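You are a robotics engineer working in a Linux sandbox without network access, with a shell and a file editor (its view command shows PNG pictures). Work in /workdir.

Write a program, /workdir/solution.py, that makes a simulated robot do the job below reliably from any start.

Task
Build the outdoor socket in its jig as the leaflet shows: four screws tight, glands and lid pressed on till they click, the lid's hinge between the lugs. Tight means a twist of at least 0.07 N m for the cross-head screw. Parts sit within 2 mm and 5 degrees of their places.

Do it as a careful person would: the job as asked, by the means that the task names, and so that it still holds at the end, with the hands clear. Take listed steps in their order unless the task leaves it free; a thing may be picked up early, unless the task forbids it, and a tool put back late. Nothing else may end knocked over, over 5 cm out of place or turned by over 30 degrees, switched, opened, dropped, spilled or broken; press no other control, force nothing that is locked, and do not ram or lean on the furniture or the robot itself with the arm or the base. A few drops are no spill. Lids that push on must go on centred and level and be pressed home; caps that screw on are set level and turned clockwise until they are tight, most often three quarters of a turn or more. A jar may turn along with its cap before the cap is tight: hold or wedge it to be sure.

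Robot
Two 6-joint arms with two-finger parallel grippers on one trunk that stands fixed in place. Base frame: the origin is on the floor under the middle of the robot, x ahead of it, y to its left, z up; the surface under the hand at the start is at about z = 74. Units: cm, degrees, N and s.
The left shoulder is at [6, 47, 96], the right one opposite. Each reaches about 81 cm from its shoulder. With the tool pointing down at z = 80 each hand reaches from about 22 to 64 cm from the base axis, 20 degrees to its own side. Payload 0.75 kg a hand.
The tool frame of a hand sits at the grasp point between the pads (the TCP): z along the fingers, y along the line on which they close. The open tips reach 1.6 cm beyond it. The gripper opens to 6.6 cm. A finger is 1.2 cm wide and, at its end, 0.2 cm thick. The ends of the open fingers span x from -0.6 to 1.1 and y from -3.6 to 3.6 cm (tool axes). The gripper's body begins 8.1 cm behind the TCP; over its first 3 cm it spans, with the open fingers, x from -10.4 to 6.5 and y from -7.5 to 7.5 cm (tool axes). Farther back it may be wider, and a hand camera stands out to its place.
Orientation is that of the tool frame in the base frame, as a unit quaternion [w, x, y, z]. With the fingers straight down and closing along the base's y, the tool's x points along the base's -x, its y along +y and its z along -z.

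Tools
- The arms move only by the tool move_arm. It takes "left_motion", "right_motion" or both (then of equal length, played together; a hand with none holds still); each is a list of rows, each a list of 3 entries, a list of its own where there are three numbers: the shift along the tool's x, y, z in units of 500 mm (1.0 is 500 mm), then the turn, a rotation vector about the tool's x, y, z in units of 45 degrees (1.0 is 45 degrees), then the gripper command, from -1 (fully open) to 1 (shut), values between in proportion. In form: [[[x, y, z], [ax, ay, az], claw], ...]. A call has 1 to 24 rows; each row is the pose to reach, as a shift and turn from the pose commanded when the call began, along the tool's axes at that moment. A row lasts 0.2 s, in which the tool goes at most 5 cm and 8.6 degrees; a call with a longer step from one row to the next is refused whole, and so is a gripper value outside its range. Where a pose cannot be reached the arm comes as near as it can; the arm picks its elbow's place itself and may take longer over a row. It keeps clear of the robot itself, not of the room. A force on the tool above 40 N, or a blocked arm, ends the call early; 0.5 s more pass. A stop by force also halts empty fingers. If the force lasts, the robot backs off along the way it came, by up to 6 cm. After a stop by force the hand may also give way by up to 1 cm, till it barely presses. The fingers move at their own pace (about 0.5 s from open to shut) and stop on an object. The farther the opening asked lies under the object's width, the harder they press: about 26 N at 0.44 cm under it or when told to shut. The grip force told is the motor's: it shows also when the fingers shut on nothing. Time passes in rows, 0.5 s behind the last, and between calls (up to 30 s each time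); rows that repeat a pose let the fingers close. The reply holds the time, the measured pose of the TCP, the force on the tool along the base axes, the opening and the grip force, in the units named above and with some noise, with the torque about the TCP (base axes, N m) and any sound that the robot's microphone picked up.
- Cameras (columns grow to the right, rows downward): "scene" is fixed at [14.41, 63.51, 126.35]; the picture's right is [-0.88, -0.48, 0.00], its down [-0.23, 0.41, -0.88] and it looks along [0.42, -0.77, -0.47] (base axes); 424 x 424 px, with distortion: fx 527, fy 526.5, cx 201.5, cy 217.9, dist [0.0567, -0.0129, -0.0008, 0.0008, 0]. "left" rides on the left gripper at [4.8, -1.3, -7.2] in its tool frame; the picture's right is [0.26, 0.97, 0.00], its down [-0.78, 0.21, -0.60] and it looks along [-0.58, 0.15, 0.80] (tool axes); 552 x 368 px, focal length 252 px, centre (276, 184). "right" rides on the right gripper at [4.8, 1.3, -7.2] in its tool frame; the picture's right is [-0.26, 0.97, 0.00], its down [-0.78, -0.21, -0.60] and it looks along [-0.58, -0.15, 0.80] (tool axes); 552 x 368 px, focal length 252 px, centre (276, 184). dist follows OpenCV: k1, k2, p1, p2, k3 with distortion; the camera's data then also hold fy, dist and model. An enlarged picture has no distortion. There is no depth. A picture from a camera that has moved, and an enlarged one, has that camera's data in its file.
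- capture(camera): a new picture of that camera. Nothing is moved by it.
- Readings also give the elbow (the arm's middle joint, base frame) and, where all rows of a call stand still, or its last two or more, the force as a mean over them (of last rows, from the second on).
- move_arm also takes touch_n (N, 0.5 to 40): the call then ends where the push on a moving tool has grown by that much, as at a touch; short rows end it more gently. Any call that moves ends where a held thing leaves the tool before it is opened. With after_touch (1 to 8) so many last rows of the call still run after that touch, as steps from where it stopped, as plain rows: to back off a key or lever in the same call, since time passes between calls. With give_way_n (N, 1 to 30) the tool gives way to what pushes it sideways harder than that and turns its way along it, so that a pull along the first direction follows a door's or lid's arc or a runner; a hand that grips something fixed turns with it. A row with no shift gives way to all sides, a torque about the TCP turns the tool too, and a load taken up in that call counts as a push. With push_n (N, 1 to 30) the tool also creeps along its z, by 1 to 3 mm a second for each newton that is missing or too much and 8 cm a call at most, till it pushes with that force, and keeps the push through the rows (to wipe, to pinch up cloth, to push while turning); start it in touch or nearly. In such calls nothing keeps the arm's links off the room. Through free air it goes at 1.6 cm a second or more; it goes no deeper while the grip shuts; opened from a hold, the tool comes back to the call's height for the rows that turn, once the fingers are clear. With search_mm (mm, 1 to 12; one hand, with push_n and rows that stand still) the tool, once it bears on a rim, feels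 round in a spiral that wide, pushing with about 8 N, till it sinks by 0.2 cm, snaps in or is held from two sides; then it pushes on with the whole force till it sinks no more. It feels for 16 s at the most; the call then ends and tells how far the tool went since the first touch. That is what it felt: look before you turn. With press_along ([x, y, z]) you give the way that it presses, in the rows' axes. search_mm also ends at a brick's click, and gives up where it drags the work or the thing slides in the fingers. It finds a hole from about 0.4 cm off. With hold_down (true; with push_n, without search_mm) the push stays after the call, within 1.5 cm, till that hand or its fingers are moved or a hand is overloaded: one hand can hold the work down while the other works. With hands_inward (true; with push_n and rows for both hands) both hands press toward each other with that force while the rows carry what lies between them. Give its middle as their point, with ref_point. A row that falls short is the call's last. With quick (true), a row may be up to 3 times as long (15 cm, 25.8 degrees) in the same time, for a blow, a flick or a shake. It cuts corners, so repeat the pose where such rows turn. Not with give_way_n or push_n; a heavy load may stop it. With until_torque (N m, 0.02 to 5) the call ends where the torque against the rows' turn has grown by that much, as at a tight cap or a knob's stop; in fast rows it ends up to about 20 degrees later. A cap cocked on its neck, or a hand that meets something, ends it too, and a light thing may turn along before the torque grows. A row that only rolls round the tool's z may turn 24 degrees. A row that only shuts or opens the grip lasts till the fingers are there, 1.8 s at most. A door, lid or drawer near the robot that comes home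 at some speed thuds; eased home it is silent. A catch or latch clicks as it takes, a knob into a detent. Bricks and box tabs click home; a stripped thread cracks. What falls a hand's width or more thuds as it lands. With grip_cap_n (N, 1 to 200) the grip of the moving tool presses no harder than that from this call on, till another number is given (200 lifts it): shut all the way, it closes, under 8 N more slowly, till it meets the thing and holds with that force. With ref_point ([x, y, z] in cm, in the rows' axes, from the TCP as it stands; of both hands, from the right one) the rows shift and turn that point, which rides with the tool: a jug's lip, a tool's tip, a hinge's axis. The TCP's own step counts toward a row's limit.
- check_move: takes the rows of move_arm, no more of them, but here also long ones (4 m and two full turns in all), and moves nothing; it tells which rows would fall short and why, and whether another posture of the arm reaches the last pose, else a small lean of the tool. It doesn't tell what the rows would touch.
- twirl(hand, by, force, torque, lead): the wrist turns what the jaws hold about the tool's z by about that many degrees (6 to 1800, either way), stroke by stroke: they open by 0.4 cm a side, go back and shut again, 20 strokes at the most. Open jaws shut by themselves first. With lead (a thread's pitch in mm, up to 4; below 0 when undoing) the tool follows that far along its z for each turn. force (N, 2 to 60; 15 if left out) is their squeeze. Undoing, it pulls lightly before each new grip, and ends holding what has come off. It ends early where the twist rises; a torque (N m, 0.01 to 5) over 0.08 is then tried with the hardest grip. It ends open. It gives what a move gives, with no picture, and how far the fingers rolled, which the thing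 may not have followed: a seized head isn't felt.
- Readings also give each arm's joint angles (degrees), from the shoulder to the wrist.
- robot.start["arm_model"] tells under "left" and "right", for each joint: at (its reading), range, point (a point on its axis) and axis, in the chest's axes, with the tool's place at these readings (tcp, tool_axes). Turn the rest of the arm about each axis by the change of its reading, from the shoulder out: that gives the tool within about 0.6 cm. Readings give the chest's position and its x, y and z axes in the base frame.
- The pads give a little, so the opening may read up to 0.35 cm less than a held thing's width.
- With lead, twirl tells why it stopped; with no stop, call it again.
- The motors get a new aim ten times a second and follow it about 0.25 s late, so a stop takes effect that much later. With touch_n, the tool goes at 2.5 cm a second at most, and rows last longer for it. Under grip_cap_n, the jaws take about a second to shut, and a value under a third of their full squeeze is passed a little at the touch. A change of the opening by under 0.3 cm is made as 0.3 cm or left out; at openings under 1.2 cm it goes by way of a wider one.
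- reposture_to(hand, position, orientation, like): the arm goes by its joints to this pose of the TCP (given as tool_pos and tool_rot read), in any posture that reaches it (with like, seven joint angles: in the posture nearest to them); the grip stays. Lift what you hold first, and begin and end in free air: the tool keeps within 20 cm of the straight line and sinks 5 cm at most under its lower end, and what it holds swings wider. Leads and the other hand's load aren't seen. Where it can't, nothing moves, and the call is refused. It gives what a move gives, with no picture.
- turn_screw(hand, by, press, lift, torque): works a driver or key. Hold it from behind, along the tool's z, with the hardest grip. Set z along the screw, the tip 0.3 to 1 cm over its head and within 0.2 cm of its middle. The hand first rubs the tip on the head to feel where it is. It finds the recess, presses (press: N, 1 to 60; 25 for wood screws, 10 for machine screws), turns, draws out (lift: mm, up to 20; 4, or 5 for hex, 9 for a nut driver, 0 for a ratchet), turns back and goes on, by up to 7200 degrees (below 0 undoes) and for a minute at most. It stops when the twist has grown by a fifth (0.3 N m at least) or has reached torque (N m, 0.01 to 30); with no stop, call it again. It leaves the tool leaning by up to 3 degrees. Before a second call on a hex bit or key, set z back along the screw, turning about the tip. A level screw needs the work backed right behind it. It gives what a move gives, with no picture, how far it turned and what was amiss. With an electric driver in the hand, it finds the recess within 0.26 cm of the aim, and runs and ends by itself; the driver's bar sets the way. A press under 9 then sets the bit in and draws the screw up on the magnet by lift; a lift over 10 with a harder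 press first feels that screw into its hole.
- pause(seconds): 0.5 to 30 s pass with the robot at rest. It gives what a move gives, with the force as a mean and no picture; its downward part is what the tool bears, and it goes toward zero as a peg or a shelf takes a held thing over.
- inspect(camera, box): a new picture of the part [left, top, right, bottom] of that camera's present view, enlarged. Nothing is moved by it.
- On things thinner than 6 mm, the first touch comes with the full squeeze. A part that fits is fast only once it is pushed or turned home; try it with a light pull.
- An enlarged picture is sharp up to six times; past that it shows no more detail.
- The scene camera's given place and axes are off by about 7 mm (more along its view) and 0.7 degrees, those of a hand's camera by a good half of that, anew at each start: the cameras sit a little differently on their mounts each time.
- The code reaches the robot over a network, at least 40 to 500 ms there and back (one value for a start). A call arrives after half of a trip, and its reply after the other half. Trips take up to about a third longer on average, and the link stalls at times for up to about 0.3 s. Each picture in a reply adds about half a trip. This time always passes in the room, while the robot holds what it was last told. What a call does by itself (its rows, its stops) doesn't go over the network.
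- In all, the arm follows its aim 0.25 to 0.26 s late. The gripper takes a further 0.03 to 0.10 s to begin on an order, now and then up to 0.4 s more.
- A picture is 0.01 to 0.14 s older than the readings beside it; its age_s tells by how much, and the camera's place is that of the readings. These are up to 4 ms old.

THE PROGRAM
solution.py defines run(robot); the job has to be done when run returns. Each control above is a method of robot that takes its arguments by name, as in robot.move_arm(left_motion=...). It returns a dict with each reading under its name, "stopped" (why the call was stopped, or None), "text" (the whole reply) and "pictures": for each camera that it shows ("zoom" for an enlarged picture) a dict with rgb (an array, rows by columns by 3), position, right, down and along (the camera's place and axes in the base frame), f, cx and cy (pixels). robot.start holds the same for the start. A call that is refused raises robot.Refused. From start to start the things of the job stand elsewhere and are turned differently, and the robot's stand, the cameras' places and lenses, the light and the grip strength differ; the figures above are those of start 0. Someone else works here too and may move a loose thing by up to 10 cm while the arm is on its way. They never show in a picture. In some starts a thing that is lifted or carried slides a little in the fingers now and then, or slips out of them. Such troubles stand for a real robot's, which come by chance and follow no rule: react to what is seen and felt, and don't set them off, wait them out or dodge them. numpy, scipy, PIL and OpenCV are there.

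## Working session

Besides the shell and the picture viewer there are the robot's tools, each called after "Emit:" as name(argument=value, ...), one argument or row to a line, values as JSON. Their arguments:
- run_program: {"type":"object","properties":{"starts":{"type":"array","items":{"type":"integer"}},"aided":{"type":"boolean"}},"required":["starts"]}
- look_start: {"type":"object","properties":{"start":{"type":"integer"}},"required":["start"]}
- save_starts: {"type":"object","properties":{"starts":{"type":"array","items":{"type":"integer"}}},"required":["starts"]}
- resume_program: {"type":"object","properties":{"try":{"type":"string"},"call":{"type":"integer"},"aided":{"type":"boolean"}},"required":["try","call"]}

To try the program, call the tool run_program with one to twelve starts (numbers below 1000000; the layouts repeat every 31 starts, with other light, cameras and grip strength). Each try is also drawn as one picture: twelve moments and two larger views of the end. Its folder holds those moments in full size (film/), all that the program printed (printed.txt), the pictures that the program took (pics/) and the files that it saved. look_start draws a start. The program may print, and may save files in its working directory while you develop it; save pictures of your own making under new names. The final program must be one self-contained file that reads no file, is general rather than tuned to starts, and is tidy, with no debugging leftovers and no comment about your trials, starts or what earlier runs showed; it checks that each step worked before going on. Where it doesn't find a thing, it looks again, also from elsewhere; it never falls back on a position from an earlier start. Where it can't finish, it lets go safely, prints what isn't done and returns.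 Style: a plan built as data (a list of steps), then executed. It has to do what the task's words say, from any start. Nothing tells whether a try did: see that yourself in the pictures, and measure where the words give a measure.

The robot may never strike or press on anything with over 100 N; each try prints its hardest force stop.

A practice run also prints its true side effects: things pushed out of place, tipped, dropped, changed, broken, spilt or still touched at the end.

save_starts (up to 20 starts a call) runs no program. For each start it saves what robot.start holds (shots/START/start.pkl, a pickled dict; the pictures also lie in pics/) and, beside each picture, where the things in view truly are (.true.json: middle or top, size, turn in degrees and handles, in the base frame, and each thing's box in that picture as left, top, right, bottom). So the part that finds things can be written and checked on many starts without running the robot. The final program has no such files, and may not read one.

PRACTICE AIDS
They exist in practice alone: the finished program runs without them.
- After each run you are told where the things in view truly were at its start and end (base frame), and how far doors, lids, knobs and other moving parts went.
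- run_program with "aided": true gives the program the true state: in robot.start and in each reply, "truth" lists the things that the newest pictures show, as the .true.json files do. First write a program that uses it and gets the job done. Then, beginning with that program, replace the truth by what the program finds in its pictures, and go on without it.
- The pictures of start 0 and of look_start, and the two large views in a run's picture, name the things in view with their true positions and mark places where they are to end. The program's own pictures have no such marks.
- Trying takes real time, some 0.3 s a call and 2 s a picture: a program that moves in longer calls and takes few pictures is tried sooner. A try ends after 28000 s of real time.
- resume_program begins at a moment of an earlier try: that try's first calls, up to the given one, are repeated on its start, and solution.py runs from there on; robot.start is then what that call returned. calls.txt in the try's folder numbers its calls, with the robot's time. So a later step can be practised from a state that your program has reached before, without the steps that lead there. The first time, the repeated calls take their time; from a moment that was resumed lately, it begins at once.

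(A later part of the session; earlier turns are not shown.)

```bash
cd /workdir && cat src/60_cell.py src/80_hands.py src/83_driver.py
```

```text
# ---------------------------------------------------------------- the bench

LEANS = (0, 8, 15, 22, 29, 36, 44, 52)
RELAYS = [(x, y) for x in (29, 32, 35, 38, 41, 44) for y in range(-18, 19, 3)]     # places that both hands reach
SURE = 0.62      # share of its outline that a thing must show


class Thing:
    """Something on the bench.  `height` is that of its origin where it is first found.

    It looks the same again after a turn by `period`; 0 stands for any turn.
    `tumbles` are the turns into the poses in which it may lie after a fall; `sunk` are poses in a hole of the stand.
    `patch` is where the fixed camera last saw it.
    """

    def __init__(self, name, shape, height, colour=None, period=360, tumbles=()):
        self.name, self.shape, self.height = name, shape, height
        self.colour, self.period = colour, period
        self.radius = norm(shape.points - shape.centre, axis=1).max()
        self.T = self.last_seen = self.patch = None
        self.fixed = self.fallen = self.askew = False
        self.pad, self.focus, self.sunk = 0.0, shape.points, []
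        self.clarity, self.losses = SURE, 0
        self.hold([])
        self.skin = np.vstack([np.linspace(s.a, s.b, 9).reshape(-1, 3) for s in shape.solids])
        self.spots = self.skin[np.unique((self.skin / min(1.5, self.radius / 2)).round(), axis=0, return_index=True)[1]]
        self.rests = [self.resting(turn) for turn in tumbles]

    def resting(self, turn):
        """Its pose when it is turned so and lies on the ground with its middle over the origin."""
        R = rot(turn)
        return pose(-np.r_[R[:2] @ self.shape.centre, (self.shape.points @ R[2]).min()], R)

    @property
    def sure(self):
        """The share of its outline that it must show: less each time that it is lost."""
        return max(self.clarity * 0.85 ** self.losses, 0.32)

    @property
    def middle(self):
        return apply(self.T, self.shape.centre)

    @property
    def up(self):
        """The vertical in the thing's own axes."""
        return self.T[2, :3]

    @property
    def tumbled(self):
        return self.up[2] < 0.9

    @property
    def heights(self):
        return apply(self.T, self.shape.points)[:, 2]

    def spun(self, T, angles):
        """The pose T turned about the vertical through the thing's middle."""
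        return [T @ pose(self.shape.centre, rot(T[2, :3] * a)) @ pose(-self.shape.centre) for a in angles]

    def facings(self, T, step):
        """The pose T turned about the vertical in all the ways that look different."""
        return self.spun(T, np.arange(0, (self.period or 1) if abs(T[2, 2]) > 0.9 else 360, step))

    def hold(self, pairs):
        """Notes the things that come with this one, each with its place; it is known by their looks too."""
        self.holds = pairs
        self.look = Shape(self.shape.solids + [s.moved(place) for t, place in pairs for s in t.shape.solids],
                          self.shape.marks + [m.moved(place) for t, place in pairs for m in t.shape.marks])

    def put(self, T):
        """Notes where the thing lies, and with it all that comes with it."""
        self.T = T
        for thing, place in self.holds:
            thing.T = None if T is None else T @ place

    def lose(self, fallen=False):
        self.last_seen, self.fixed, self.patch = np.r_[self.middle[:2], TABLE + 1], False, None
        self.fallen |= fallen and bool(self.rests)
        self.losses += 1
        self.put(None)


class Grip:
    """A way to hold a part: the fingers' ends meet it at height z, `ahead` and `aside` of its axis.

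    The fingers come with `opening`.  At the seat they let go with `loose`, from `drop` above it.
    In a `rough` grip the part may turn till it is `least` wide.
    """

    def __init__(self, width, opening, z, heading, lean, flipped, ahead, aside, cost):
        R = pointing(heading, lean) @ rot(Z * 180 * flipped)
        self.T = pose(rot(Z * heading) @ (ahead, aside, z) - R @ TIP, R)
        self.width, self.opening, self.flipped = width, opening, flipped
        self.loose, self.drop, self.drop_cost = opening, 0.0, 0.0
        self.least, self.rough = max(width - 0.5, width / 2), False
        self.cost = cost + lean / 60 + 0.12 * ahead


def grips(width, opening, z, headings, leans, aheads=(0,), asides=(0,), plain=0.0, cost=0.0):
    """All of these grips.  `plain` is the further cost of a hand whose camera is on the robot's side."""
    return [Grip(width, opening, z, heading, lean, flipped, ahead, aside, cost + (not flipped) * plain)
            for heading in headings for lean in leans for flipped in (True, False) for ahead in aheads
            for aside in asides if ahead <= lean / 9]


def past(solids, ways):
    """The grips whose fingers keep off these solids of the part while they shut."""
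    shape = Shape(solids)
    return [g for g in ways if all(shape.distance(apply(g.T, hand_cloud(opening, 1)[:, :3])).min() > 0.3
                                   for opening in (g.width, (g.width + g.opening) / 2, g.opening))]


class Part(Thing):
    """A part of the socket.  `seat` is its place in the jig; it comes there along its axis from `lift` away.

    `waists` are heights on its axis about which it may be pinched from any side, the second when it has toppled.
    """

    def __init__(self, name, shape, height, colour, period, tumbles, seat, lift, ways, waists, squeeze=200, gap=0.15):
        super().__init__(name, shape, height, colour, period, tumbles)
        self.seat, self.lift, self.grips, self.waists, self.squeeze, self.gap = seat, lift, ways, waists, squeeze, gap
        self.round = shape in (GLAND, SCREW)
        self.misfit = (0.2, 0.25, 3.0)         # how far it may seem off its seat: across, in height and turned
        self.span = 6.0                        # a pinch wider than this is a poor hold
        self.chance = np.random.default_rng(0)

    def alike(self, T):
        """The poses that are as good as T."""
        return [T @ turned(Z * a) for a in np.arange(0, 360, 7.5 if self.round else self.period)]

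    def ease(self, play, drops=(0.0,), gap=0.12, cost=0.0):
        """Has the fingers open by no more than `play` at the seat, and stop where they are still `gap` off the box."""
        for grip in self.grips:
            grip.loose = grip.width + play
            cloud = apply(grip.T, np.vstack([hand_cloud(w, 1)[:, :3] for w in (grip.width, grip.loose)]))
            grip.drop = next((d for d in drops if BOX.distance(apply(self.seat, cloud + Z * d)).min() > gap), drops[-1])
            grip.drop_cost = cost * (grip.drop ** 2 - drops[0] ** 2)

    def pinches(self, waist):
        """Grips on whatever stands out most at a waist as the part lies now.  They only serve to move it."""
        axis = min(self.T[:3, :3].T, key=lambda a: abs(a[2]))
        frame = inv(self.T) @ flat(*apply(self.T, Z * waist), math.degrees(math.atan2(axis[1], axis[0])))
        points, found = apply(inv(frame), self.skin), []
        for lean, flipped in itertools.product(LEANS[::2] + LEANS[-1:], (True, False)):
            z, ahead, sides = max(points[:, 2].min() + 0.1 + lean / 130, -0.15), min(lean / 80, 0.4), []
            for heading in range(0, 360, 15):
                x, y, depth = apply(inv(Grip(0, 0, z, heading, lean, flipped, ahead, 0, 0).T), points).T
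                back = TIP[2] - depth
                caught = (back > -0.08) & (x > -0.25 - 0.36 * back) & (x < 1.0 + 0.205 * back)
                sides.append([(y * s * (-1) ** flipped - 0.1 * np.maximum(back, 0))[caught].max() for s in (1, -1)])
            widths = np.sum(sides, 1)
            for k in np.nonzero(widths < OPEN - 0.22)[0]:
                aside = (sides[k][0] - sides[k][1]) / 2
                grip = Grip(widths[k], min(widths[k] + 1.2, OPEN), z, 15 * k, lean, flipped, ahead, aside, 1)
                grip.T = frame @ grip.T
                grip.rough = bool(k % 6 or widths[k] > min(widths[k - 1], widths[k + 1]) + 0.05)
                if grip.rough or self.round:
                    grip.least = max(widths.min() - 1.5, 0.2)
                    grip.cost += grip.rough + 0.7 * (widths[k] - widths.min())
                grip.cost += 4 * max(widths[k] - self.span, 0)
                grip.cost += self.chance.uniform(0, 0.5)       # so that others get their turn
                found.append(grip)
        return found


@functools.lru_cache(maxsize=32)
def hand_cloud(opening, sign):
    """Balls (x, y, z, radius) that cover the gripper, in the tool's frame."""
    balls = []
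    for back in np.r_[0:4.6:0.3, 5, 5.8, 7]:
        xs = np.linspace(max(-0.11 - 0.36 * back, -2.8), 0.86 + 0.205 * back + 0.8 * (back > 4.6), 3)
        ys = np.linspace(min(0.1 * back, 0.6), min(0.23 + 0.432 * back, 2.7), 2 + (back > 1.5))
        balls += [(x, s * (opening / 2 + y), 1.6 - back, 0) for x in xs for s in (-1, 1) for y in ys]
    balls += [(x, y, z, 0.8) for x in (-1.6, 2.4) for y in np.linspace(-7, 7, 11) for z in (-7.4, -8.8)]
    balls += [(x, y, z, 1.0)
              for x, z in ((-6, -8.9), (-7.9, -8.9), (-9.7, -8.9), (-10.6, -10.6), (-10, -12.8), (-7, -12.8))
              for y in (-2, 0, 2)]
    balls += [(-1, 0, z, 4.2) for z in (-11.5, -14.5, -17.5, -20)] + [(5, 1.3 * sign, -7.7, 2.0)]
    return np.array(balls)


class Bench:
    """The two arms among the things, and how they get about without touching any."""

    def __init__(self, robot):
        self.robot = robot
        self.left, self.right = self.arms = Arm(robot, 'left'), Arm(robot, 'right')
        sides, around = (0, 90, 180, 270), range(0, 360, 10)
        faces = [0 * X, 90 * X, 90 * Y, 180 * X]
        self.jig = Thing('jig', JIG, PLATE, 'dark', 90)
        self.stand = Thing('stand', STAND, TABLE + 1.3, 'brown')
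        self.driver = Thing('electric driver', DRIVER, TABLE + 0.6, 'blue')
        self.driver.pad, self.driver.lift = 0.4, BORE_DEPTH + 1
        self.driver.focus = DRIVER.points[DRIVER.points[:, 2] < 12]
        self.block = Thing('tool block', BLOCK, TABLE + 7)
        self.bore = Thing('hole in the tool block', BORE, TABLE + 7, period=0)
        self.hole = Thing('screw hole', SCREW_HOLE, PLATE + FLANGE, period=0)
        self.rest = Thing('gasket rest', REST, TABLE + 1.3)
        self.rest.pad = 0.15
        self.box = Part('box', BOX, TABLE, 'white', 180, faces, np.eye(4), 7.2,
                        grips(6.0, OPEN, 3.9, sides, LEANS, (0, 0.8), plain=0.6) +
                        grips(6.0, OPEN, 4.3, sides, (29, 33, 36, 40), (0.8, 1.2), plain=0.6, cost=0.5),
                        (3.8, 1.2), gap=0.1)
        self.strip = Part('terminal strip', STRIP, TABLE, 'white', 180, faces, pose(Z * 0.3), 6.5,
                          grips(1.5, 2.8, 1.17, (0, 180), LEANS + (12, 18, 25), (0, 0.7, 1.0, 1.3), plain=0.3) +
                          grips(3.4, 4.6, 0.6, (90, 270), LEANS, cost=1.0), (0.9,), gap=0.0)
        nut = [g for z, cost in ((0.6, 0), (0.72, 0.6), (0.84, 1.6))
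               for g in grips(2.28, 3.0, z, (0,), (30, 37, 44, 51, 58, 64), (0.13,), cost=cost)]
        self.glands = [Part(side + ' gland', GLAND, TABLE + 1.3, 'white', 60, np.outer((0, 69, 91, 136, 180), X),
                            pose((0, 3 * s, GLAND_HEIGHT), rot(X * -90 * s)), 2.2, nut, (0.6,), gap=0.05)
                       for side, s in (('right', -1), ('left', 1))]
        self.gasket = Part('gasket', GASKET, TABLE + 1.3, 'dark', 90, faces[:1], pose(Z * BOX_HEIGHT), 2.5,
                           grips(0.42, 1.5, -0.15, sides, LEANS, asides=(-2.8, 2.8), plain=0.3), (), 10)
        self.insert = Part('insert', INSERT, TABLE + 2.9, 'blue', 360,
                           [0 * X, 71 * X, -71 * X, 71 * Y, -71 * Y, 180 * X], pose(Z * (BOX_HEIGHT + 0.2)), 4.8,
                           past(INSERT.solids[-2:], grips(4.62, 5.8, 0.75, around, LEANS, plain=0.3)), (1.0, -0.7))
        self.lid = Part('lid', LID, TABLE, 'blue', 360, [0 * X, 180 * X, 70 * Y, -70 * Y], pose(Z * FLANGE), 3.0,
                        past(LID.solids[1:], grips(5.3, OPEN, 0.35, around, LEANS, plain=0.3)), (0.55,), gap=0.0)
        head = [g for z, cost in ((-0.4, 0), (-0.3, 0.8))
                for g in grips(0.9, 1.6, z, (0,), LEANS[1:], cost=cost) if not g.flipped]
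        self.screws = [Part('screw %d' % (k + 1), SCREW, TABLE + 2.2, 'white', 0, [81 * X],
                            pose((HOLE * sx, HOLE * sy, FLANGE + 0.8)), 2.6, head, (-0.3, -1.4), gap=0.02)
                       for k, (sx, sy) in enumerate([(1, 1), (1, -1), (-1, 1), (-1, -1)])]
        self.strip.ease(0.45, np.arange(0.65, 4, 0.05), 0.1, cost=2)
        self.gasket.ease(1.0, np.arange(0.2, 1, 0.05), cost=8)
        self.glands[0].ease(0.35)
        self.screws[0].ease(0.4, (0.4,))
        self.driver.clarity, self.hole.clarity, self.strip.misfit = 0.5, 0.55, (0.25, 0.2, 4)
        self.lid.span, self.lid.misfit = 5.4, (0.25, 0.4, 9)
        for screw in self.screws:
            screw.clarity, screw.misfit = 0.4, (0.25, 0.3, 20)
        self.stand.hold([(t, pose(p)) for t, p in zip(self.glands + self.screws, GLAND_PLACES + SCREW_PLACES)])
        for part, place in self.stand.holds:
            part.sunk = [pose(Z * place[2, 3])]
        self.driver.hold([(self.block, pose(Z * BORE_DEPTH))])
        self.bore.holds = [(self.block, np.eye(4))]
        self.gasket.hold([(self.rest, np.eye(4))])
        self.things = [self.jig, self.stand, self.driver, self.box, self.insert, self.lid, self.gasket, self.strip,
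                       *self.glands, *self.screws, self.block, self.rest]

    def other(self, arm):
        return self.left if arm is self.right else self.right

    def holder(self, thing):
        return next((arm for arm in self.arms if arm.held is thing), None)

    def placed(self, *but):
        """The things that are known to lie somewhere."""
        return [t for t in self.things if t.T is not None and t not in but and not self.holder(t)]

    @staticmethod
    def balls(arm, q, opening, carried=True):
        T, (_, _, elbow, wrist, _, _), _ = arm.true_links(q)
        cloud = hand_cloud(round(opening, 1), arm.sign)
        parts = [np.c_[apply(T, cloud[:, :3]), cloud[:, 3]], np.c_[np.linspace(wrist, elbow, 7)[1:], np.full(6, 4.5)]]
        if carried and arm.held:
            parts.append(np.c_[apply(T @ arm.grip, arm.held.spots), np.full(len(arm.held.spots), 0.3)])
        return np.vstack(parts)

    @staticmethod
    def room(balls, obstacles, tips=True):
        """The least gap between the balls and the table, the back of the bench, the trunk or an obstacle."""
        P, r = balls[:, :3], balls[:, 3]
        low = P[:, 2] - TABLE - r + (not tips) * (r == 0) * 5
        back, trunk = BACK + 0.3 * (P[:, 2] - TABLE) - P[:, 0] - r, (P[:, ::2] - TRUNK).max(1) - r
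        gap = min(low.min(), back.min(), trunk.min(), 5.0)
        for thing in obstacles:
            near = norm(P - thing.middle, axis=1) < thing.radius + thing.pad + r + max(gap, 0)
            if near.any():
< truncated lines 271-446 >
...                 key=lambda f: f[0])
            return found

        obstacles = self.placed(part)
        best = min(((risk + ends[key][0], *key, T, ends[key][1], True)
                    for key, (risk, T) in starts.items() if key in ends), key=lambda move: move[0], default=(np.inf,))
        starts, ends = (sorted(options.items(), key=lambda option: option[1][0]) for options in (starts, ends))
        for relay in relays if starts and ends else ():
            poses = part.alike(relay)[::2 if part.round else 1]
            onward = cheapest(ends, poses, best[0] - starts[0][1][0] - 0.5)
            there = cheapest(starts, poses, best[0] - onward[0] - 0.2) if len(onward) > 1 else ()
            if len(there) > 1:
                best = (there[0] + onward[0] + 0.2, *there[1:], False)
        return best[1:]

    def plan(self, part, aside=False, goals=()):
        """The next move with a part: the arm, the grip, the pose to bring it to, and whether that is the last move.

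        None if there is no way.  The part is to go to its seat, or to one of the `goals`, or `aside` on the table.
        """
        toppled = part.up[2] < (0.5 if part.round else -0.5)
        pinches = [grip for waist in part.waists[:1 + toppled] for grip in part.pinches(waist)]
        starts = {**self.choices(part, part.grips, part.alike(part.T)), **self.choices(part, pinches, [part.T])}
        seats = part.alike(self.jig.T @ part.seat)[:None if part.round else 1]
        ends = self.choices(part, part.grips, goals or seats, not goals)
        upright = [rest for rest in part.rests if rest[2, 2] > 0.9]
        present = max(part.rests, key=lambda rest: max(T[2, :3] @ part.up for T in part.alike(rest)))
        same = [present] if part.tumbled else []
        better = [rest for rest in part.rests if 0.5 < rest[2, 2] - part.up[2] < 1.6]
        if aside:
            ends = {(arm, copy.copy(grip)): end for (arm, grip), end in ends.items()}
        move = self.first_move(part, starts, ends, self.relays(part, upright + same, 12 * aside))
        last = bool(move) and move[-1]
        if not move and starts and ends and better:
            poses = [T for relay in self.relays(part, better)[::2] for T in part.alike(relay)[::1 + 3 * part.round]]
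            ends = self.choices(part, [grip for grip in pinches if not grip.rough], poses)
            move = self.first_move(part, starts, ends, self.relays(part, same))
        if not move:
            return None
        arm, grip, start, goal, _ = move
        grip.cost += 0.3                       # so that another one gets its turn if this one fails
        grip = copy.copy(grip)
        grip.T = inv(part.T) @ start @ grip.T
        return arm, grip, goal @ inv(start) @ part.T, last

    def carrier(self, part):
        """The stand if the part is on it, else the part itself."""
        return self.stand if any(held is part for held, _ in self.stand.holds) else part

    def detach(self, part):
        """Notes that a part no longer goes with any other thing."""
        for thing in self.things:
            thing.hold([h for h in thing.holds if thing is not part and h[0] is not part])

    def pick(self, arm, part, grip):
        """Takes hold of a part and lifts it.  Gives False if it lies elsewhere than was thought."""
        def above(height):
            """The tool's pose on its way in, where the fingers' ends are so far over the part's top."""
            T = part.T @ grip.T
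            return T @ pose(Z * (height + part.heights.max() - apply(T, TIP)[2]) / T[2, 2])

        before, onward = part.T, [part.T @ grip.T, pose(Z * 3) @ part.T @ grip.T]
        self.open_hand(arm, grip.opening)
        self.travel(arm, onward[1] if arm.through([above(2.5), *onward]) is None else above(2.5), *onward)
        carrier = self.carrier(part)
        if not self.locate(arm, carrier, 1.0, 8):
            carrier.lose()
            return False
        if carrier is not part and not self.locate(arm, part, 0.4, 8):
            if part.fallen:
                self.detach(part)
            self.carrier(part).lose()
            return False
        moved = untwist(inv(before) @ part.T)
        risk = self.risk(arm, part, grip, part.T, self.placed(part))
        if norm(moved[:3]) > 2.5 or norm(moved[3:]) > 20 or risk == np.inf:
            return False
        for _ in range(4):
            arm.go(above(0.6), rest=2)
            if not self.locate(arm, part, 0.1):
                part.losses += 1
                return False
            if norm(arm.off(above(0.6))) < 0.3:
                break
        goal = part.T @ grip.T
        floor = part.heights.min() if part.tumbled else TABLE
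        dig = floor - apply(goal, hand_cloud(grip.opening, arm.sign)[:, :3])[:, 2].min()
        within = min(0.15, (grip.opening - grip.width) / 4)
        if dig > -0.3 * part.tumbled:
            arm.settle(pose(Z * (dig + 0.3)) @ goal, within=within, depth=0.15)
            arm.feel(pose(Z * dig) @ goal, -Z, 0.6, step=0.12)
        else:
            if within < 0.12:
                arm.settle(above(0.3), goal[:3, 2], within=within)
            arm.settle(goal, goal[:3, 2], within=0.15, depth=0.1, tries=8)
        tool = arm.T
        arm.jaws(0, part.squeeze)
        if not grip.least < arm.width < grip.width + 0.3:
            arm.jaws(grip.opening)
            arm.go(above(2))
            part.fallen = True
            return False
        arm.held, arm.grip, arm.grasped, part.losses, part.patch = part, inv(tool) @ part.T, arm.width, 0, None
        arm.grip[1, 3] = inv(grip.T)[1, 3]
        self.detach(part)
        seat = self.jig.T @ part.seat
        arm.go(pose((seat[:3, 2] if norm((part.T - seat)[:3, 3]) < 2 else Z) * 3) @ arm.T, step=0.6, rest=2)
        arm.lifted = arm.q
        if not grip.rough:
            self.regard(arm, 0.15, 2)
        return True

    def release(self, arm, opening):
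        part, arm.held = arm.held, None
        part.T = arm.T @ arm.grip
        arm.jaws(opening)
        return part

    def set_down(self, arm, grip, T):
        """Sets the held part on the table."""
        part = arm.held
        self.travel(arm, pose(Z * 3) @ T @ inv(arm.grip), T @ inv(arm.grip))
        if not grip.rough:
            self.regard(arm)
        tool = T @ inv(arm.grip)
        arm.go(pose(Z * 1.0) @ tool, step=0.5)
        arm.feel(tool, -Z, 1.2, apply(arm.grip, part.shape.centre))
        arm.push([np.zeros(3)])
        self.release(arm, grip.opening)
        part.T, part.fallen = levelled(pose(np.r_[part.T[:2, 3], T[2, 3]], part.T), T[2, :3]), True
        part.askew = part.tumbled
        arm.go(pose(Z * 3.5) @ arm.T, rest=2)
        if not self.locate(arm, part, 0.8, 48 if grip.rough else 8):
            part.lose()

    def put_down(self, arm):
        """Sets the held part on the table in the easiest way that there is."""
        part, grip = arm.held, copy.copy(self.errand[1])
        part.T, grip.T = arm.T @ arm.grip, inv(arm.grip)
        obstacles = self.placed(part)
        hanging = [pose(Z * 0.8) @ part.resting(rotvec(T @ arm.grip)) for T in (arm.T, pose(R=pointing(0, 20)))]
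        for rests in (part.rests, hanging):
            poses = [T for relay in self.relays(part, rests) for T in part.alike(relay)[::1 + part.round]]
            risks = [self.risk(arm, part, grip, T, obstacles) + 3 * (1 - T[2, 2]) for T in poses]
            if min(risks, default=np.inf) < np.inf:
                self.set_down(arm, grip, poses[np.argmin(risks)])
                return
        raise Trouble('there is no place to put the %s down' % part.name)

# ---------------------------------------------------------------- the electric driver

DRIVER_GRIPS = [Grip(4.2, 6.0, z, heading, 82, True, 0.4, 0, z / 10 + abs(heading) / 5)
                for z in (15.5, 17, 18.5) for heading in (0, -4, 4, -8, 8, -12, 12)]
DRIVER_WEIGHT = 4.0
RAKE_TILTS = (0, 15, -15)


class Driving(Hands):
    """Works the electric driver.  The hand holds it from the side, so that its camera sees the bit."""

    def comfort(self, arm, poses, opening, obstacles):
        """How much room the joints and the hand have in these tool poses; below 0 if they will not do."""
        way = arm.through(poses)
        if way is None:
            return -9.0
        return min(min(3.0, (arm.leeway(q) - 2) / 4, (abs(q[4]) - 15) / 8,
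                       self.room(self.balls(arm, q, opening, False), obstacles)) for q in way)

    def take_driver(self, height=0.0):
        """Takes the driver out of its block, holding it at least so far from its tip."""
        driver = self.driver

        def poses(grip):
            T = driver.T @ grip.T
            return [T @ pose(-Z * 7), T, pose(Z * 8.5) @ T]

        def merit(arm, grip):
            return self.comfort(arm, poses(grip), grip.opening, self.placed(driver)) - grip.cost

        self.search([driver])
        driver.put(driver.T @ turned(Z * 180 * (driver.T[0, 0] < 0)))      # its two sides look much alike
        arm = min(self.arms, key=lambda arm: norm(arm.shoulder - driver.middle))
        ways = [grip for grip in DRIVER_GRIPS if grip.T[2, 3] > height]
        grip = max(ways, key=lambda grip: merit(arm, grip))
        self.open_hand(arm, grip.opening)
        self.travel(arm, *poses(grip))
        if not self.locate(arm, driver, 1.0, 16):
            self.park(arm)
            driver.hold([(self.block, pose(Z * BORE_DEPTH))])
            driver.put(None)
            raise Trouble('the driver is not where it was')
        grip = max(ways, key=lambda grip: merit(arm, grip))
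        driver.hold([])
        for back in (5, 3.2):
            arm.go(driver.T @ grip.T @ pose(-Z * back), rest=2)
            self.locate(arm, driver, 0.2)
        T = driver.T @ grip.T
        arm.settle(T, T[:3, 2], within=0.12, depth=0.12)
        tool = arm.T
        arm.jaws(0)
        arm.held, arm.grip, arm.grasped = driver, inv(tool) @ driver.T, arm.width
        arm.sag += arm.give(arm.q, -Z * DRIVER_WEIGHT, TIP)
        arm.go(pose(Z * 8.5) @ tool, step=0.5, rest=2)
        self.regard(arm, 0.3, 5)
        return arm

    def stance(self, arm, tip, stroke=np.zeros(3), headings=range(-80, 81, 10), tilts=(0,)):
        """The driver's pose on that point in which the arm has most room, also after a stroke; and that room."""
        def rated(heading, tilt):
            T = flat(*tip, heading) @ turned(Y * tilt)
            poses = [pose(shift) @ T @ inv(arm.grip) for shift in (Z * 3, Z * 0, stroke)]
            skew = 1.5 * ((heading - np.median(headings)) / np.ptp(headings)) ** 2 + abs(tilt) / 100
            return T, self.comfort(arm, poses, arm.width, obstacles) - skew

        obstacles = self.placed()
        return max(itertools.starmap(rated, itertools.product(headings, tilts)), key=lambda way: way[1])

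    def parking(self, arm):
        if arm.held is not self.driver:
            return super().parking(arm)
        return self.stance(arm, (52, -42 * arm.sign, 95))[0] @ inv(arm.grip)

    @staticmethod
    def behind(part, way):
        """Where the bit comes down to push a part that way."""
        points = apply(part.T, part.shape.points)
        tip = part.middle + way * (((points - part.middle) @ way).min() - 0.8)
        return np.r_[tip[:2], part.heights.min() + min(np.ptp(part.heights) / 5, 0.35)]

    def slides(self, part, shift, margin):
        """Whether the bit gets behind a part to push it by that shift, and it soon has a margin to all things."""
        obstacles = self.placed(part)
        points = [apply(pose(shift * k) @ part.T, part.spots) + Z * 0.3 for k in np.linspace(0, 1, 10)]
        gaps = [self.room(np.c_[p, np.zeros(len(p))], obstacles, False) for p in points]
        bit = self.behind(part, unit(shift)) + np.outer(np.arange(0.5, 9, 0.5), Z)
        return (all(gap > min(gaps[0] - 0.05 + 0.15 * k * margin, max(margin, 0.25)) for k, gap in enumerate(gaps)) and
                self.room(np.c_[bit, np.zeros(len(bit))], obstacles) > 0.35)

    def clearing(self, arm, part):
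        """The nearest place where a hand gets at a part from many sides, and to which it can slide straight."""
        def reached(shift):
            tips = [self.behind(part, unit(shift)) + shift * k for k in (0, 1, 0.5)]
            return all(self.stance(arm, tip, unit(shift) * 2, tilts=RAKE_TILTS)[1] > 0.3 for tip in tips)

        def sides(shift):
            T = flat(*(part.middle + shift)[:2], TABLE + min(np.ptp(part.heights) * 0.8, 3.6))
            return len({heading for heading, grip in probes for arm in self.arms
                        if self.risk(arm, part, grip, T, obstacles) < 1.8})

        obstacles, raised = self.placed(part), part.heights.min() > TABLE + 0.5
        probes = [(heading, grip) for heading in range(-90, 91, 15)
                  for grip in grips(0, OPEN, 0, (heading,), (22, 36, 48))]
        for margin, enough in ((0.25 if raised else 1.0, 5), (0, 5), (0, 1)):
            for shift in (np.r_[way, 0] * far for far in range(3, 28, 2) for way in ring(1, 24)):
                if self.slides(part, shift, margin) and sides(shift) >= enough and reached(shift):
                    return part.middle + shift
        part.lose()
        raise Trouble('there is no room to move the %s to' % part.name)

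    def rake(self, part):
        """Pushes a part along with the driver's bit, stroke by stroke, to where a hand reaches it."""
        def stroke():
            way = (goal - part.middle) * (1, 1, 0)
            return self.behind(part, unit(way)), unit(way) * min(norm(way) + 1, 4.2)

        arm = self.holder(self.driver) or self.take_driver(18)
        goal, part.fallen, part.askew = self.clearing(arm, part), True, True
        for _ in range(20):
            if norm((goal - part.middle)[:2]) < 1.5:
                return
            if not self.slides(part, (goal - part.middle) * (1, 1, 0), 0):
                goal = self.clearing(arm, part)
            T, comfort = self.stance(arm, *stroke(), tilts=RAKE_TILTS)
            if comfort < -0.2:
                raise Trouble('the driver does not get behind the ' + part.name)
            self.travel(arm, pose(Z * 3) @ T @ inv(arm.grip), T @ inv(arm.grip), margin=1.0)
            self.regard(arm)
            before = part.middle
            if not self.locate(arm, part, 1.0, 16) and self.in_view(arm, part, arm.T) > 0.7:
                part.lose()
                raise Trouble('the %s does not show' % part.name)
            goal = goal + part.middle - before
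            tip, shift = stroke()
            tool = pose(tip, T) @ inv(arm.grip)
            for step in (Z * 3, Z * 0, shift, shift * 0.85, shift * 0.85 + Z * 3):
                arm.go(pose(step) @ tool, step=0.4)
            part.T = pose(shift * 0.6) @ part.T
            if part.heights.min() > TABLE + 0.5 or not self.locate(arm, part, 2.0, 56):
                part.lose()
                self.search([part])
                if self.plan(part):
                    return
```

```bash
cd /workdir && export OMP_NUM_THREADS=1 OPENBLAS_NUM_THREADS=1 && cat dev/scr.py && python3 dev/scr.py 085_329 10 | cut -c1-200 | head -120
```

```text
# usage: scr.py RUN STEP : the story of a screw step, with the truth
import sys,re; sys.path.insert(0,'/workdir/dev')
from lib import *
run=sys.argv[1].replace('_','_start'); L=log(run); k=sys.argv[2]
t=open(rundir(run)+'/dev.txt').read(); s=re.search(r'^STEP %s .*?(?=^STEP |\Z)'%k,t,re.S|re.M).group(0).split('\n')
def tr(p):
    e=L.get(p)
    if not e: return ''
    W=(e['cam']@e['T'])[:3,3]; c=[t for t in e['truth'] or [] if 'cross-head' in t['name']]
    if not c: return ''
    t=min(c,key=lambda t:norm(np.subtract(t['centre'],W))); return 'TRUE %s tilt %s est %.0f'%(t['centre'],t.get('tilt'),angle_between((e['cam']@e['T'])[:3,2],Z))
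last=None
for i,l in enumerate(s):
    m=re.search(r'p(\d+)\] \w sees screw \d ([\d.]+) n(\d+) reach ([\d.]+)',l)
    if m:
        p=int(m.group(1)); nxt=re.search(r'p(\d+)\]',s[i+1]); last=p
        if m.group(4)!='1.3' and not(nxt and int(nxt.group(1))==p) and 'swing' not in s[i+1]: print(l[:46],tr(p))
    elif 'swing' in l: print(l,'p',last,tr(last).split('est')[0])
    elif re.search('plan|pick|TROUBLE|STOPPED|misfit|clearing|STEP',l): print(l[:150].replace('array',''))
    elif ('feel' in l or 'wriggle' in l) and s[i+1].split()[:1]!=l.split()[:1]: print(l[:100])
STEP 10 stand screw 2 in its hole
[779] plan ('screw 2', (False,), 'right', 22, ([ 0. ,  0. , -0.4]), 'n', ([53.05, -7.2 ]), -53, ([ 0.05,  0.37, -0.93]), True)
  [787 p221] r sees screw 2 0.54 n132 reach 0. TRUE [41.2, -19.7, 75.2] tilt 0 est 0
  [789 p222] r sees screw 2 0.69 n162 reach 0. TRUE [41.2, -19.7, 75.2] tilt 0 est 0
  [791 p223] r sees screw 2 0.64 n159 reach 0. TRUE [41.2, -19.7, 75.2] tilt 0 est 0
  [796 p224] r sees screw 2 0.93 n174 reach 0. TRUE [41.2, -19.7, 78.3] tilt 1 est 1
[796] pick (True, 0.8, ([ 0.01,  0.04, -0.02, -0.85,  1.3 ,  0.14]))
[879] plan ('screw 2', (False,), 'right', 36, ([ 0. , -0. , -0.4]), 'n', ([53.05, -7.2 ]), 135, ([ 0.08,  0.58, -0.81]), True)
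  [884 p280] r sees screw 2 0.25 n128 reach 1. TRUE [48.7, -7.7, 82.0] tilt 0 est 28
[884] pick (False, 1.6, None)
[907] plan ('screw 2', (False,), 'right', 29, ([ 0. ,  0. , -0.4]), 'n', ([53.05, -7.2 ]), 105, ([ 0.  ,  0.48, -0.87]), True)
  [912 p297] r sees screw 2 0.37 n107 reach 1. TRUE [52.7, -2.7, 80.8] tilt 0 est 25
  [914 p298] r sees screw 2 0.33 n221 reach 0. TRUE [52.7, -2.7, 80.8] tilt 0 est 19
  [916 p299] r sees screw 2 0.27 n245 reach 0. TRUE [52.7, -2.7, 80.8] tilt 0 est 23
[916] pick (False, 1.56, None)
[917] plan ('screw 2', (False,), 'right', 22, ([-0. , -0. , -0.4]), 'n', ([53.05, -7.2 ]), 97, ([ 0.05,  0.37, -0.93]), True)
  [921 p300] r sees screw 2 0.35 n127 reach 1. TRUE [52.7, -2.7, 80.8] tilt 0 est 25
  [923 p301] r sees screw 2 0.31 n227 reach 0. TRUE [52.7, -2.7, 80.8] tilt 0 est 24
[923] pick (False, 1.56, None)
[924] plan ('screw 2', (False,), 'right', 36, ([ 0. , -0. , -0.4]), 'n', ([53.05, -7.2 ]), 113, ([ 0.08,  0.58, -0.81]), True)
  [928 p302] r sees screw 2 0.28 n147 reach 1. TRUE [52.7, -2.7, 80.8] tilt 0 est 25
[928] pick (False, 1.56, None)
[1018] plan ('screw 2', (False,), 'left', 15, ([ 0.  , -0.15, -1.42]), 'F', ([29.25,  2.06]), 0, ([-0.25, -0.06, -0.97]), False)
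  [1022 p367] l sees screw 2 0.10 n68 reach 1. TRUE [52.7, -2.7, 80.8] tilt 0 est 80
[1022] pick (False, 1.68, None)
[1054] plan ('screw 2', (False,), 'left', 0, ([ 0.  , -0.15, -0.32]), 'F', ([29.25,  2.06]), 15, ([ 0., -0., -1.]), False)
  [1060 p390] l sees screw 2 0.57 n117 reach 1 TRUE [52.7, -2.7, 80.8] tilt 0 est 80
  [1062 p391] l sees screw 2 0.50 n187 reach 0 TRUE [52.7, -2.7, 80.8] tilt 0 est 84
  [1064 p392] l sees screw 2 0.57 n180 reach 0 TRUE [52.7, -2.7, 80.8] tilt 0 est 83
  [1066 p393] l sees screw 2 0.53 n180 reach 0 TRUE [52.7, -2.7, 80.8] tilt 0 est 83
  [1068 p394] l sees screw 2 0.55 n180 reach 0 TRUE [52.7, -2.7, 80.8] tilt 0 est 83
  [1069] STOPPED stopped in row 4 (left hand): the force on the tool passed its limit at 43 N (the readings are from after the stop); the commanded po
TROUBLE in 10 stand screw 2 in its hole : the left hand has met something
[1071] plan ('screw 2', (False,), 'left', 0, ([ 0.  , -0.15, -1.42]), 'F', ([35.  ,  5.02]), 0, ([-0., -0., -1.]), False)
  [1076 p395] l sees screw 2 0.43 n107 reach 1 TRUE [52.7, -2.7, 80.8] tilt 0 est 85
  [1078 p396] l sees screw 2 0.28 n172 reach 0 TRUE [52.7, -2.7, 80.8] tilt 0 est 83
[1078] pick (False, 1.6, None)
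[1079] plan ('screw 2', (False,), 'left', 0, ([ 0.  , -0.15, -0.32]), 'F', ([29.25,  2.06]), 15, ([-0., -0., -1.]), False)
  [1084 p397] l sees screw 2 0.67 n116 reach 1 TRUE [52.7, -2.7, 80.8] tilt 0 est 82
  [1086 p398] l sees screw 2 0.66 n181 reach 0 TRUE [52.7, -2.7, 80.8] tilt 0 est 83
  [1087] STOPPED stopped in row 6 (left hand): the force on the tool passed its limit at 43 N (the readings are from after the stop); the commanded po
TROUBLE in 10 stand screw 2 in its hole : the left arm was stopped: stopped in row 6 (left hand): the force on the tool passed its limit at 43 N (the 
[1088] plan ('screw 2', (False,), 'left', 44, ([ 0. ,  0. , -0.3]), 'n', ([53.05, -7.2 ]), 60, ([ 0.6 , -0.35, -0.72]), True)
  [1092 p399] l sees screw 2 0.49 n120 reach 1 TRUE [52.7, -2.7, 80.8] tilt 0 est 83
  [1093] STOPPED stopped in row 7 (left hand): the force on the tool passed its limit at 40 N (the readings are from after the stop); the commanded po
TROUBLE in 10 stand screw 2 in its hole : the left arm was stopped: stopped in row 7 (left hand): the force on the tool passed its limit at 40 N (the 
[1094] plan ('screw 2', (False,), 'left', 0, ([-0.  , -0.15, -1.42]), 'n', ([35.  ,  5.02]), 0, ([-0.,  0., -1.]), False)
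  [1100 p400] l sees screw 2 0.50 n118 reach 1 TRUE [52.7, -2.7, 80.8] tilt 0 est 90
  [1102 p401] l sees screw 2 0.53 n178 reach 0 TRUE [52.7, -2.7, 80.8] tilt 0 est 90
  [1104 p402] l sees screw 2 0.55 n178 reach 0 TRUE [52.7, -2.7, 80.8] tilt 0 est 90
  [1106 p403] l sees screw 2 0.51 n176 reach 0 TRUE [52.7, -2.7, 80.8] tilt 0 est 89
  [1108 p404] l sees screw 2 0.50 n173 reach 0 TRUE [52.7, -2.7, 80.8] tilt 0 est 89
  [1109] STOPPED stopped in row 5 (left hand): the force on the tool passed its limit at 40 N (the readings are from after the stop); the commanded po
TROUBLE in 10 stand screw 2 in its hole : the left hand has met something
[1111] plan ('screw 2', (False,), 'left', 0, ([ 0.  , -0.15, -0.32]), 'F', ([29.25,  2.06]), 15, ([-0., -0., -1.]), False)
  [1116 p405] l sees screw 2 0.19 n91 reach 1. TRUE [52.7, -2.7, 80.8] tilt 0 est 81
[1116] pick (False, 2.0, None)
[1150] plan ('screw 2', (False,), 'left', 44, ([ 0. ,  0. , -0.3]), 'n', ([53.05, -7.2 ]), -8, ([ 0.6 , -0.35, -0.72]), True)
  [1155 p429] l sees screw 2 0.44 n144 reach 1 TRUE [52.7, -2.7, 80.8] tilt 0 est 51
  [1157 p430] l sees screw 2 0.54 n204 reach 0 TRUE [52.7, -2.7, 80.8] tilt 0 est 48
  [1159 p431] l sees screw 2 0.52 n207 reach 0 TRUE [52.7, -2.7, 80.8] tilt 0 est 48
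[1164] pick (False, 1.6, None)
[1165] plan ('screw 2', (False,), 'left', 29, ([-0. ,  0. , -0.4]), 'n', ([34.31,  5.31]), -120, ([ 0.34,  0.34, -0.87]), False)
  [1169 p432] l sees screw 2 0.54 n145 reach 1 TRUE [52.7, -2.7, 80.8] tilt 0 est 51
[1169] pick (False, 1.6, None)
[1170] plan ('screw 2', (False,), 'left', 44, ([ 0. , -0. , -0.3]), 'n', ([53.05, -7.2 ]), -8, ([ 0.6 , -0.35, -0.72]), True)
  [1174 p433] l sees screw 2 0.58 n139 reach 1 TRUE [52.7, -2.7, 80.8] tilt 0 est 52
  [1176 p434] l sees screw 2 0.64 n210 reach 0 TRUE [52.7, -2.7, 80.8] tilt 0 est 44
  [1178 p435] l sees screw 2 0.72 n208 reach 0 TRUE [52.7, -2.7, 80.8] tilt 0 est 48
  [1180 p436] l sees screw 2 0.67 n198 reach 0 TRUE [52.7, -2.7, 80.8] tilt 0 est 47
[1185] pick (False, 1.6, None)
[1186] plan ('screw 2', (False,), 'left', 37, ([ 0. ,  0. , -0.4]), 'n', ([34.31,  5.31]), -127, ([ 0.43,  0.43, -0.8 ]), False)
  [1190 p437] l sees screw 2 0.48 n130 reach 1 TRUE [52.7, -2.7, 80.8] tilt 0 est 47
[1190] pick (False, 1.6, None)
[1191] plan ('screw 2', (False,), 'left', 44, ([ 0. ,  0. , -0.3]), 'n', ([53.05, -7.2 ]), 142, ([ 0.6 , -0.35, -0.72]), True)
  [1196 p438] l sees screw 2 0.41 n143 reach 1 TRUE [52.7, -2.7, 80.8] tilt 0 est 53
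  [1198 p439] l sees screw 2 0.54 n202 reach 0 TRUE [52.7, -2.7, 80.8] tilt 0 est 50
  [1200 p440] l sees screw 2 0.50 n204 reach 0 TRUE [52.7, -2.7, 80.8] tilt 0 est 50
   feel left -0.71 short -0.74 [ 0.01 -0.1  -0.74] [ 0.4 -0.4 -0.1]
[1213] pick (False, 1.6, None)
[1214] plan ('screw 2', (False,), 'left', 37, ([ 0. ,  0. , -0.4]), 'n', ([34.31,  5.31]), -142, ([ 0.43,  0.43, -0.8 ]), False)
  [1219 p441] l sees screw 2 0.46 n132 reach 1 TRUE [52.7, -2.7, 80.8] tilt 0 est 50
  [1221 p442] l sees screw 2 0.54 n213 reach 0 TRUE [52.7, -2.7, 80.8] tilt 0 est 57
  [1223 p443] l sees screw 2 0.48 n195 reach 0 TRUE [52.7, -2.7, 80.8] tilt 0 est 50
  [1225 p444] l sees screw 2 0.47 n199 reach 0 TRUE [52.7, -2.7, 80.8] tilt 0 est 46
  [1227 p445] l sees screw 2 0.48 n192 reach 0 TRUE [52.7, -2.7, 80.8] tilt 0 est 46
   feel left -0.69 short -0.58 [ 0.1  -0.03 -0.58] [ 0.7  0.2 -0.1]
[1240] pick (False, 1.6, None)
[1241] plan ('screw 2', (False,), 'left', 29, ([ 0. ,  0. , -0.4]), 'n', ([34.31,  5.31]), 38, ([ 0.34,  0.34, -0.87]), False)
  [1246 p446] l sees screw 2 0.31 n142 reach 1 TRUE [52.7, -2.7, 80.8] tilt 0 est 48
[1246] pick (False, 1.6, None)
[1266] plan ('screw 2', (False,), 'left', 15, ([ 0.  , -0.15, -1.42]), 'n', ([29.  ,  2.02]), -15, ([-0.26,  0.01, -0.97]), False)
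  [1271 p459] l sees screw 2 0.38 n113 reach 1 TRUE [52.7, -2.7, 80.8] tilt 0 est 82
  [1273 p460] l sees screw 2 0.30 n162 reach 0 TRUE [52.7, -2.7, 80.8] tilt 0 est 81
[1273] pick (False, 1.72, None)
[1274] plan ('screw 2', (False,), 'left', 15, ([ 0.  , -0.15, -1.42]), 'F', ([29.  ,  2.02]), -15, ([-0.26,  0.01, -0.97]), False)
  [1278 p461] l sees screw 2 0.32 n112 reach 1 TRUE [52.7, -2.7, 80.8] tilt 0 est 83
  [1280 p462] l sees screw 2 0.32 n160 reach 0 TRUE [52.7, -2.7, 80.8] tilt 0 est 81
  [1282 p463] l sees screw 2 0.34 n159 reach 0 TRUE [52.7, -2.7, 80.8] tilt 0 est 81
  [1284 p464] l sees screw 2 0.35 n158 reach 0 TRUE [52.7, -2.7, 80.8] tilt 0 est 80
  [1286 p465] l sees screw 2 0.32 n160 reach 0 TRUE [52.7, -2.7, 80.8] tilt 0 est 85
  [1287] STOPPED stopped in row 5 (left hand): the force on the tool passed its limit at 40 N (the readings are from after the stop); the commanded po
TROUBLE in 10 stand screw 2 in its hole : the left arm fell short of a pose
[1290] plan ('screw 2', (False,), 'left', 0, ([-0.  , -0.15, -0.32]), 'F', ([29.  ,  2.02]), 0, ([-0.,  0., -1.]), False)
  [1296] STOPPED stopped in row 2 (left hand): the held thing left the tool; the commanded pose is now the measured one
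TROUBLE in 10 stand screw 2 in its hole : the left arm was stopped on its way: stopped in row 2 (left hand): the held thing left the tool; the command
[1297] plan ('screw 2', (False,), 'left', 21, ([-0.  , -0.12, -0.51]), 'n', ([34.51, -0.85]), -15, ([ 0.34,  0.11, -0.94]), False)
TROUBLE: capped in 10
```

```bash
cd /workdir && export OMP_NUM_THREADS=1 OPENBLAS_NUM_THREADS=1 && sed -n 268,380p src/60_cell.py; sed -n 1,70p src/80_hands.py; grep -n "^BACK\|^TRUNK\|^TABLE" src/*.py
```

```text
        for thing in obstacles:
            near = norm(P - thing.middle, axis=1) < thing.radius + thing.pad + r + max(gap, 0)
            if near.any():
                gap = min(gap, (thing.shape.distance(apply(inv(thing.T), P[near])) - r[near]).min() - thing.pad)
        return gap

    def crowding(self, arm, path, margin, limit):
        """By how much the arm comes nearer to anything than `margin` (less at both ends); counted up to `limit`."""
        obstacles = self.placed()
        other = self.other(arm)
        theirs = cKDTree(self.balls(other, other.q, other.width)[:, :3])

        def gap(q):
            balls = self.balls(arm, q, arm.width)
            return min(self.room(balls, obstacles), (theirs.query(balls[::4, :3])[0] - balls[::4, 3]).min() - 6)

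        ends = [(q, gap(q)) for q in (path[0], path[-1])]
        worst = 0.0
        for q in path[1:-1:3] + path[2:-1:3] + path[3:-1:3]:
            worst = max(worst, min([margin] + [g - 0.25 + 0.08 * np.abs(q - end).max() for end, g in ends]) - gap(q))
            if worst > limit:
                break
        return worst

    @staticmethod
    def leg(start, end):
        """Joint angles from one posture to another.  The forearm does not roll while the wrist is nearly straight."""
        count = int(np.abs((end - start) * (1, 1, 0.7, 0.4, 0.4, 0.3)).max() / 1.6) + 1
        path = np.linspace(start, end, count + 1)[1:]
        share = np.cumsum(np.clip(np.abs(path[:, 4]) - 12, 0.01, 12))
        path[:, 3::2] = start[3::2] + np.outer(share / share[-1], (end - start)[3::2])
        return list(path)

    def paths(self, arm, goal, margin):
        """Paths of joint angles to a posture: those with room to spare, and after them the least narrow ones."""
        narrow, limit = [], 0.5
        for route in self.routes(arm, goal):
            if any(q is None for q in route):
                continue
            path = [arm.q]
            for q in route:
                path += self.leg(path[-1], q)
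            lack = self.crowding(arm, path, margin, limit)
            if lack == 0:
                yield path
            elif lack < limit:
                narrow, limit = [path] + narrow, lack
        yield from narrow

    def exits(self, arm, q):
        """Postures a short straight way off this one, first those that have most room on the way."""
        T, obstacles, found = arm.tool(q), self.placed(), []
        compass = unit(np.array([w for w in itertools.product((0, -1, 1), (0, -1, 1), (1, 0)) if any(w)]))
        for way in [-T[:3, 2], *compass]:
            stops = [(arm.solve if way[2] < 1 else arm.nearest)(pose(way * d) @ T, q) for d in (0.6, 1.2, 2.5, 4)]
            if all(p is not None and np.abs(p - q).max() < 45 for p in stops):
                gaps = [min(self.room(self.balls(arm, p, arm.width), obstacles), 2.5) for p in stops]
                found.append((np.dot(gaps, (4, 2, 1, 1)) + 0.3 * way[2], stops[-1]))
        return [p for _, p in sorted(found, key=lambda f: -f[0])] or [q]

    def routes(self, arm, goal):
        """Ways to a posture, the plainest first: each is a list of postures to pass."""
        def raised(q, reach):
            T = arm.tool(q)
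            inward = unit((arm.shoulder - T[:3, 3]) * (1, 1, 0))
            return arm.solve(pose((Z * draw.uniform(0, 1) + inward * draw.uniform(0, 0.7)) * reach) @ T, q)

        yield [goal]
        ends, draw = [self.exits(arm, q) for q in (arm.q, goal)], np.random.default_rng(0)
        yield [ends[0][0], ends[1][0], goal]
        for k in range(400):
            first, last = (exits[min(draw.geometric(0.5), len(exits)) - 1] for exits in ends)
            middle = [raised(q, min(4 + k / 3, 22)) for q in (first, last)]
            if k > 50 and k % 2:
                via = (first + last) / 2 + draw.normal(size=6) * (15, 15, 15, 35, 25, 35) - (0, 18, 0, 0, 0, 0)
                middle.insert(1, np.clip(via, JOINT_LOW + 5, JOINT_HIGH - 5))
            yield [first, *middle, last, goal]

    def travel(self, arm, T, *onward, margin=2.0):
        """Takes the hand through free air to a posture, or to a pose from which it can go `onward` to others."""
        way = [T] if np.ndim(T) == 1 else arm.through([T, *onward])
        if way is None:
            raise NoWay('the %s arm does not reach where it should' % arm.side)
        other = self.other(arm)
        passed = np.linspace(arm.T, arm.tool(way[0]), 6)[1:, :3, 3]
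        if norm(passed - other.T[:3, 3], axis=1).min() < 32:
            self.park(other)
        self.transit(arm, way[0], margin)

    def transit(self, arm, goal, margin):
        for path in itertools.islice(self.paths(arm, goal, margin), 12):
            if arm.allowed(path[1:]):
                stopped = arm.follow(path[1:2] + path[2:-3:2] + path[max(len(path) - 3, 2):], rest=2)
                if stopped:
                    raise Trouble('the %s arm was stopped on its way: %s' % (arm.side, stopped))
                return
        raise NoWay('there is no free way for the %s arm' % arm.side)

    def open_hand(self, arm, opening):
        """Sets the opening of an empty hand, after backing off from whatever its fingers would meet."""
        for _ in range(3):
            if self.room(self.balls(arm, arm.q, opening), self.placed()) < 0.3:
                arm.follow(self.leg(arm.q, self.exits(arm, arm.q)[0]), rest=2)
        arm.jaws(opening)

    def parking(self, arm):
        return pose((28, -30 * arm.sign, 106), pointing(20 * arm.sign, 5))

    def park(self, arm):
        """Takes a hand out of the other's way."""
        T = self.parking(arm)
        if norm(arm.off(T)) > 4:
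            self.transit(arm, arm.solve(T), 2.0)

# ---------------------------------------------------------------- picking up and setting down

class Hands(Eyes):
    """Picks parts up, and passes them from hand to hand or from grip to grip by way of the table."""

    def risk(self, arm, part, grip, T, obstacles, seated=False):
        """How awkward it is to hold a part at T, coming from above or along the seat's axis; inf if the arm cannot."""
        tool = T @ grip.T
        if tool[2, 2] > -0.15:
            return np.inf
        drop, lift = (T[:3, 2] * grip.drop, T[:3, 2] * part.lift) if seated else (0, Z * 3)
        opening = grip.loose if seated else grip.opening
        way = arm.through([pose(lift) @ tool, pose(drop) @ tool], spare=2.5)
        if way is None:
            return np.inf
        above, q = way
        balls = np.vstack([self.balls(arm, p, opening, False) for p in (q, above)])
        tips, body = (self.room(balls[which], obstacles, False) for which in (balls[:, 3] == 0, balls[:, 3] > 0))
        if tips < part.gap or body < 0 or balls[:, 2].min() < TABLE - 0.1 and part is not self.gasket:
            return np.inf
        cramp = min(arm.leeway(q), arm.leeway(above), 15)
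        straight = min(abs(q[4]), abs(above[4]))
        near = 0.3 / (min(tips, 2) - part.gap + 0.2) + 1 / (min(body, 2.5) + 0.3) - 0.35
        near += 2.5 * max(1.5 - self.room(balls[balls[:, 3] > 0], [t for t in obstacles if t is self.driver]), 0)
        stretch = max(45 - q[2], 0) / 20 + 250 / min(q[2], above[2]) ** 2
        return near + 3 / cramp + max(20 - straight, 0) / 10 + grip.cost / 2 + seated * (stretch + grip.drop_cost)

    def choices(self, part, ways, poses, seated=False):
        """For each arm and grip that can hold the part in one of these poses: the least risk, and that pose."""
        obstacles, found = self.placed(part), {}
        for arm, grip, T in itertools.product(self.arms, ways, poses):
            risk = self.risk(arm, part, grip, T, obstacles, seated)
            if risk < found.get((arm, grip), (np.inf,))[0]:
                found[arm, grip] = risk, T
        return found

    def relays(self, part, rests, away=0.0):
        """Poses on the table at free places that both hands reach, at least so far from where the part is."""
        def space(place):
            ball = np.array([[*place, TABLE + 5, 0]])
            return min([6.0] + [t.shape.distance(apply(inv(t.T), ball[:, :3] - Z * h))[0] - part.radius
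                                for t in self.placed(part) for h in (4.5, 2)])

        def rank(place):
            far = max(norm(arm.shoulder[:2] - place) for arm in self.arms)
            return max(far - 56, 0) + 2 * (6 - space(place)) + 0.05 * norm(part.T[:2, 3] - place)

        best = []
        for place in sorted(RELAYS, key=rank):
            apart = norm(part.T[:2, 3] - place) > away and all(norm(np.subtract(place, p)) > 5 for p in best)
            if apart and space(place) > 1.5:
                best.append(place)
        return [T for place in best[:4] for rest in rests
                for T in part.facings(flat(*place, TABLE) @ rest, 60 if part.round and rest[2, 2] > 0.9 else 15)]

    def first_move(self, part, starts, ends, relays):
        """The arm, the grip, the poses between which to move the part, and whether that is an end and no relay."""
        def cheapest(options, poses, bound):
            """The best of these ways to hold the part that also works in one of the poses."""
            found = (bound,)
            for (arm, grip), (risk, T) in options:
                for place in poses if risk + grip.cost / 2 + 0.35 < found[0] else ():
                    if not grip.rough or place[2, :3] @ T[2, :3] > 0.85:
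                        found = min(found, (risk + self.risk(arm, part, grip, place, obstacles), arm, grip, T, place),
                                    key=lambda f: f[0])
            return found

        obstacles = self.placed(part)
        best = min(((risk + ends[key][0], *key, T, ends[key][1], True)
src/10_geom.py:22:TABLE = 74.0
src/10_geom.py:23:BACK = 70.5          # the hands keep before this line, behind which the leaflet stands
src/10_geom.py:24:TRUNK = (18.5, 83.5)  # how far the robot's own body comes forward, and up
```

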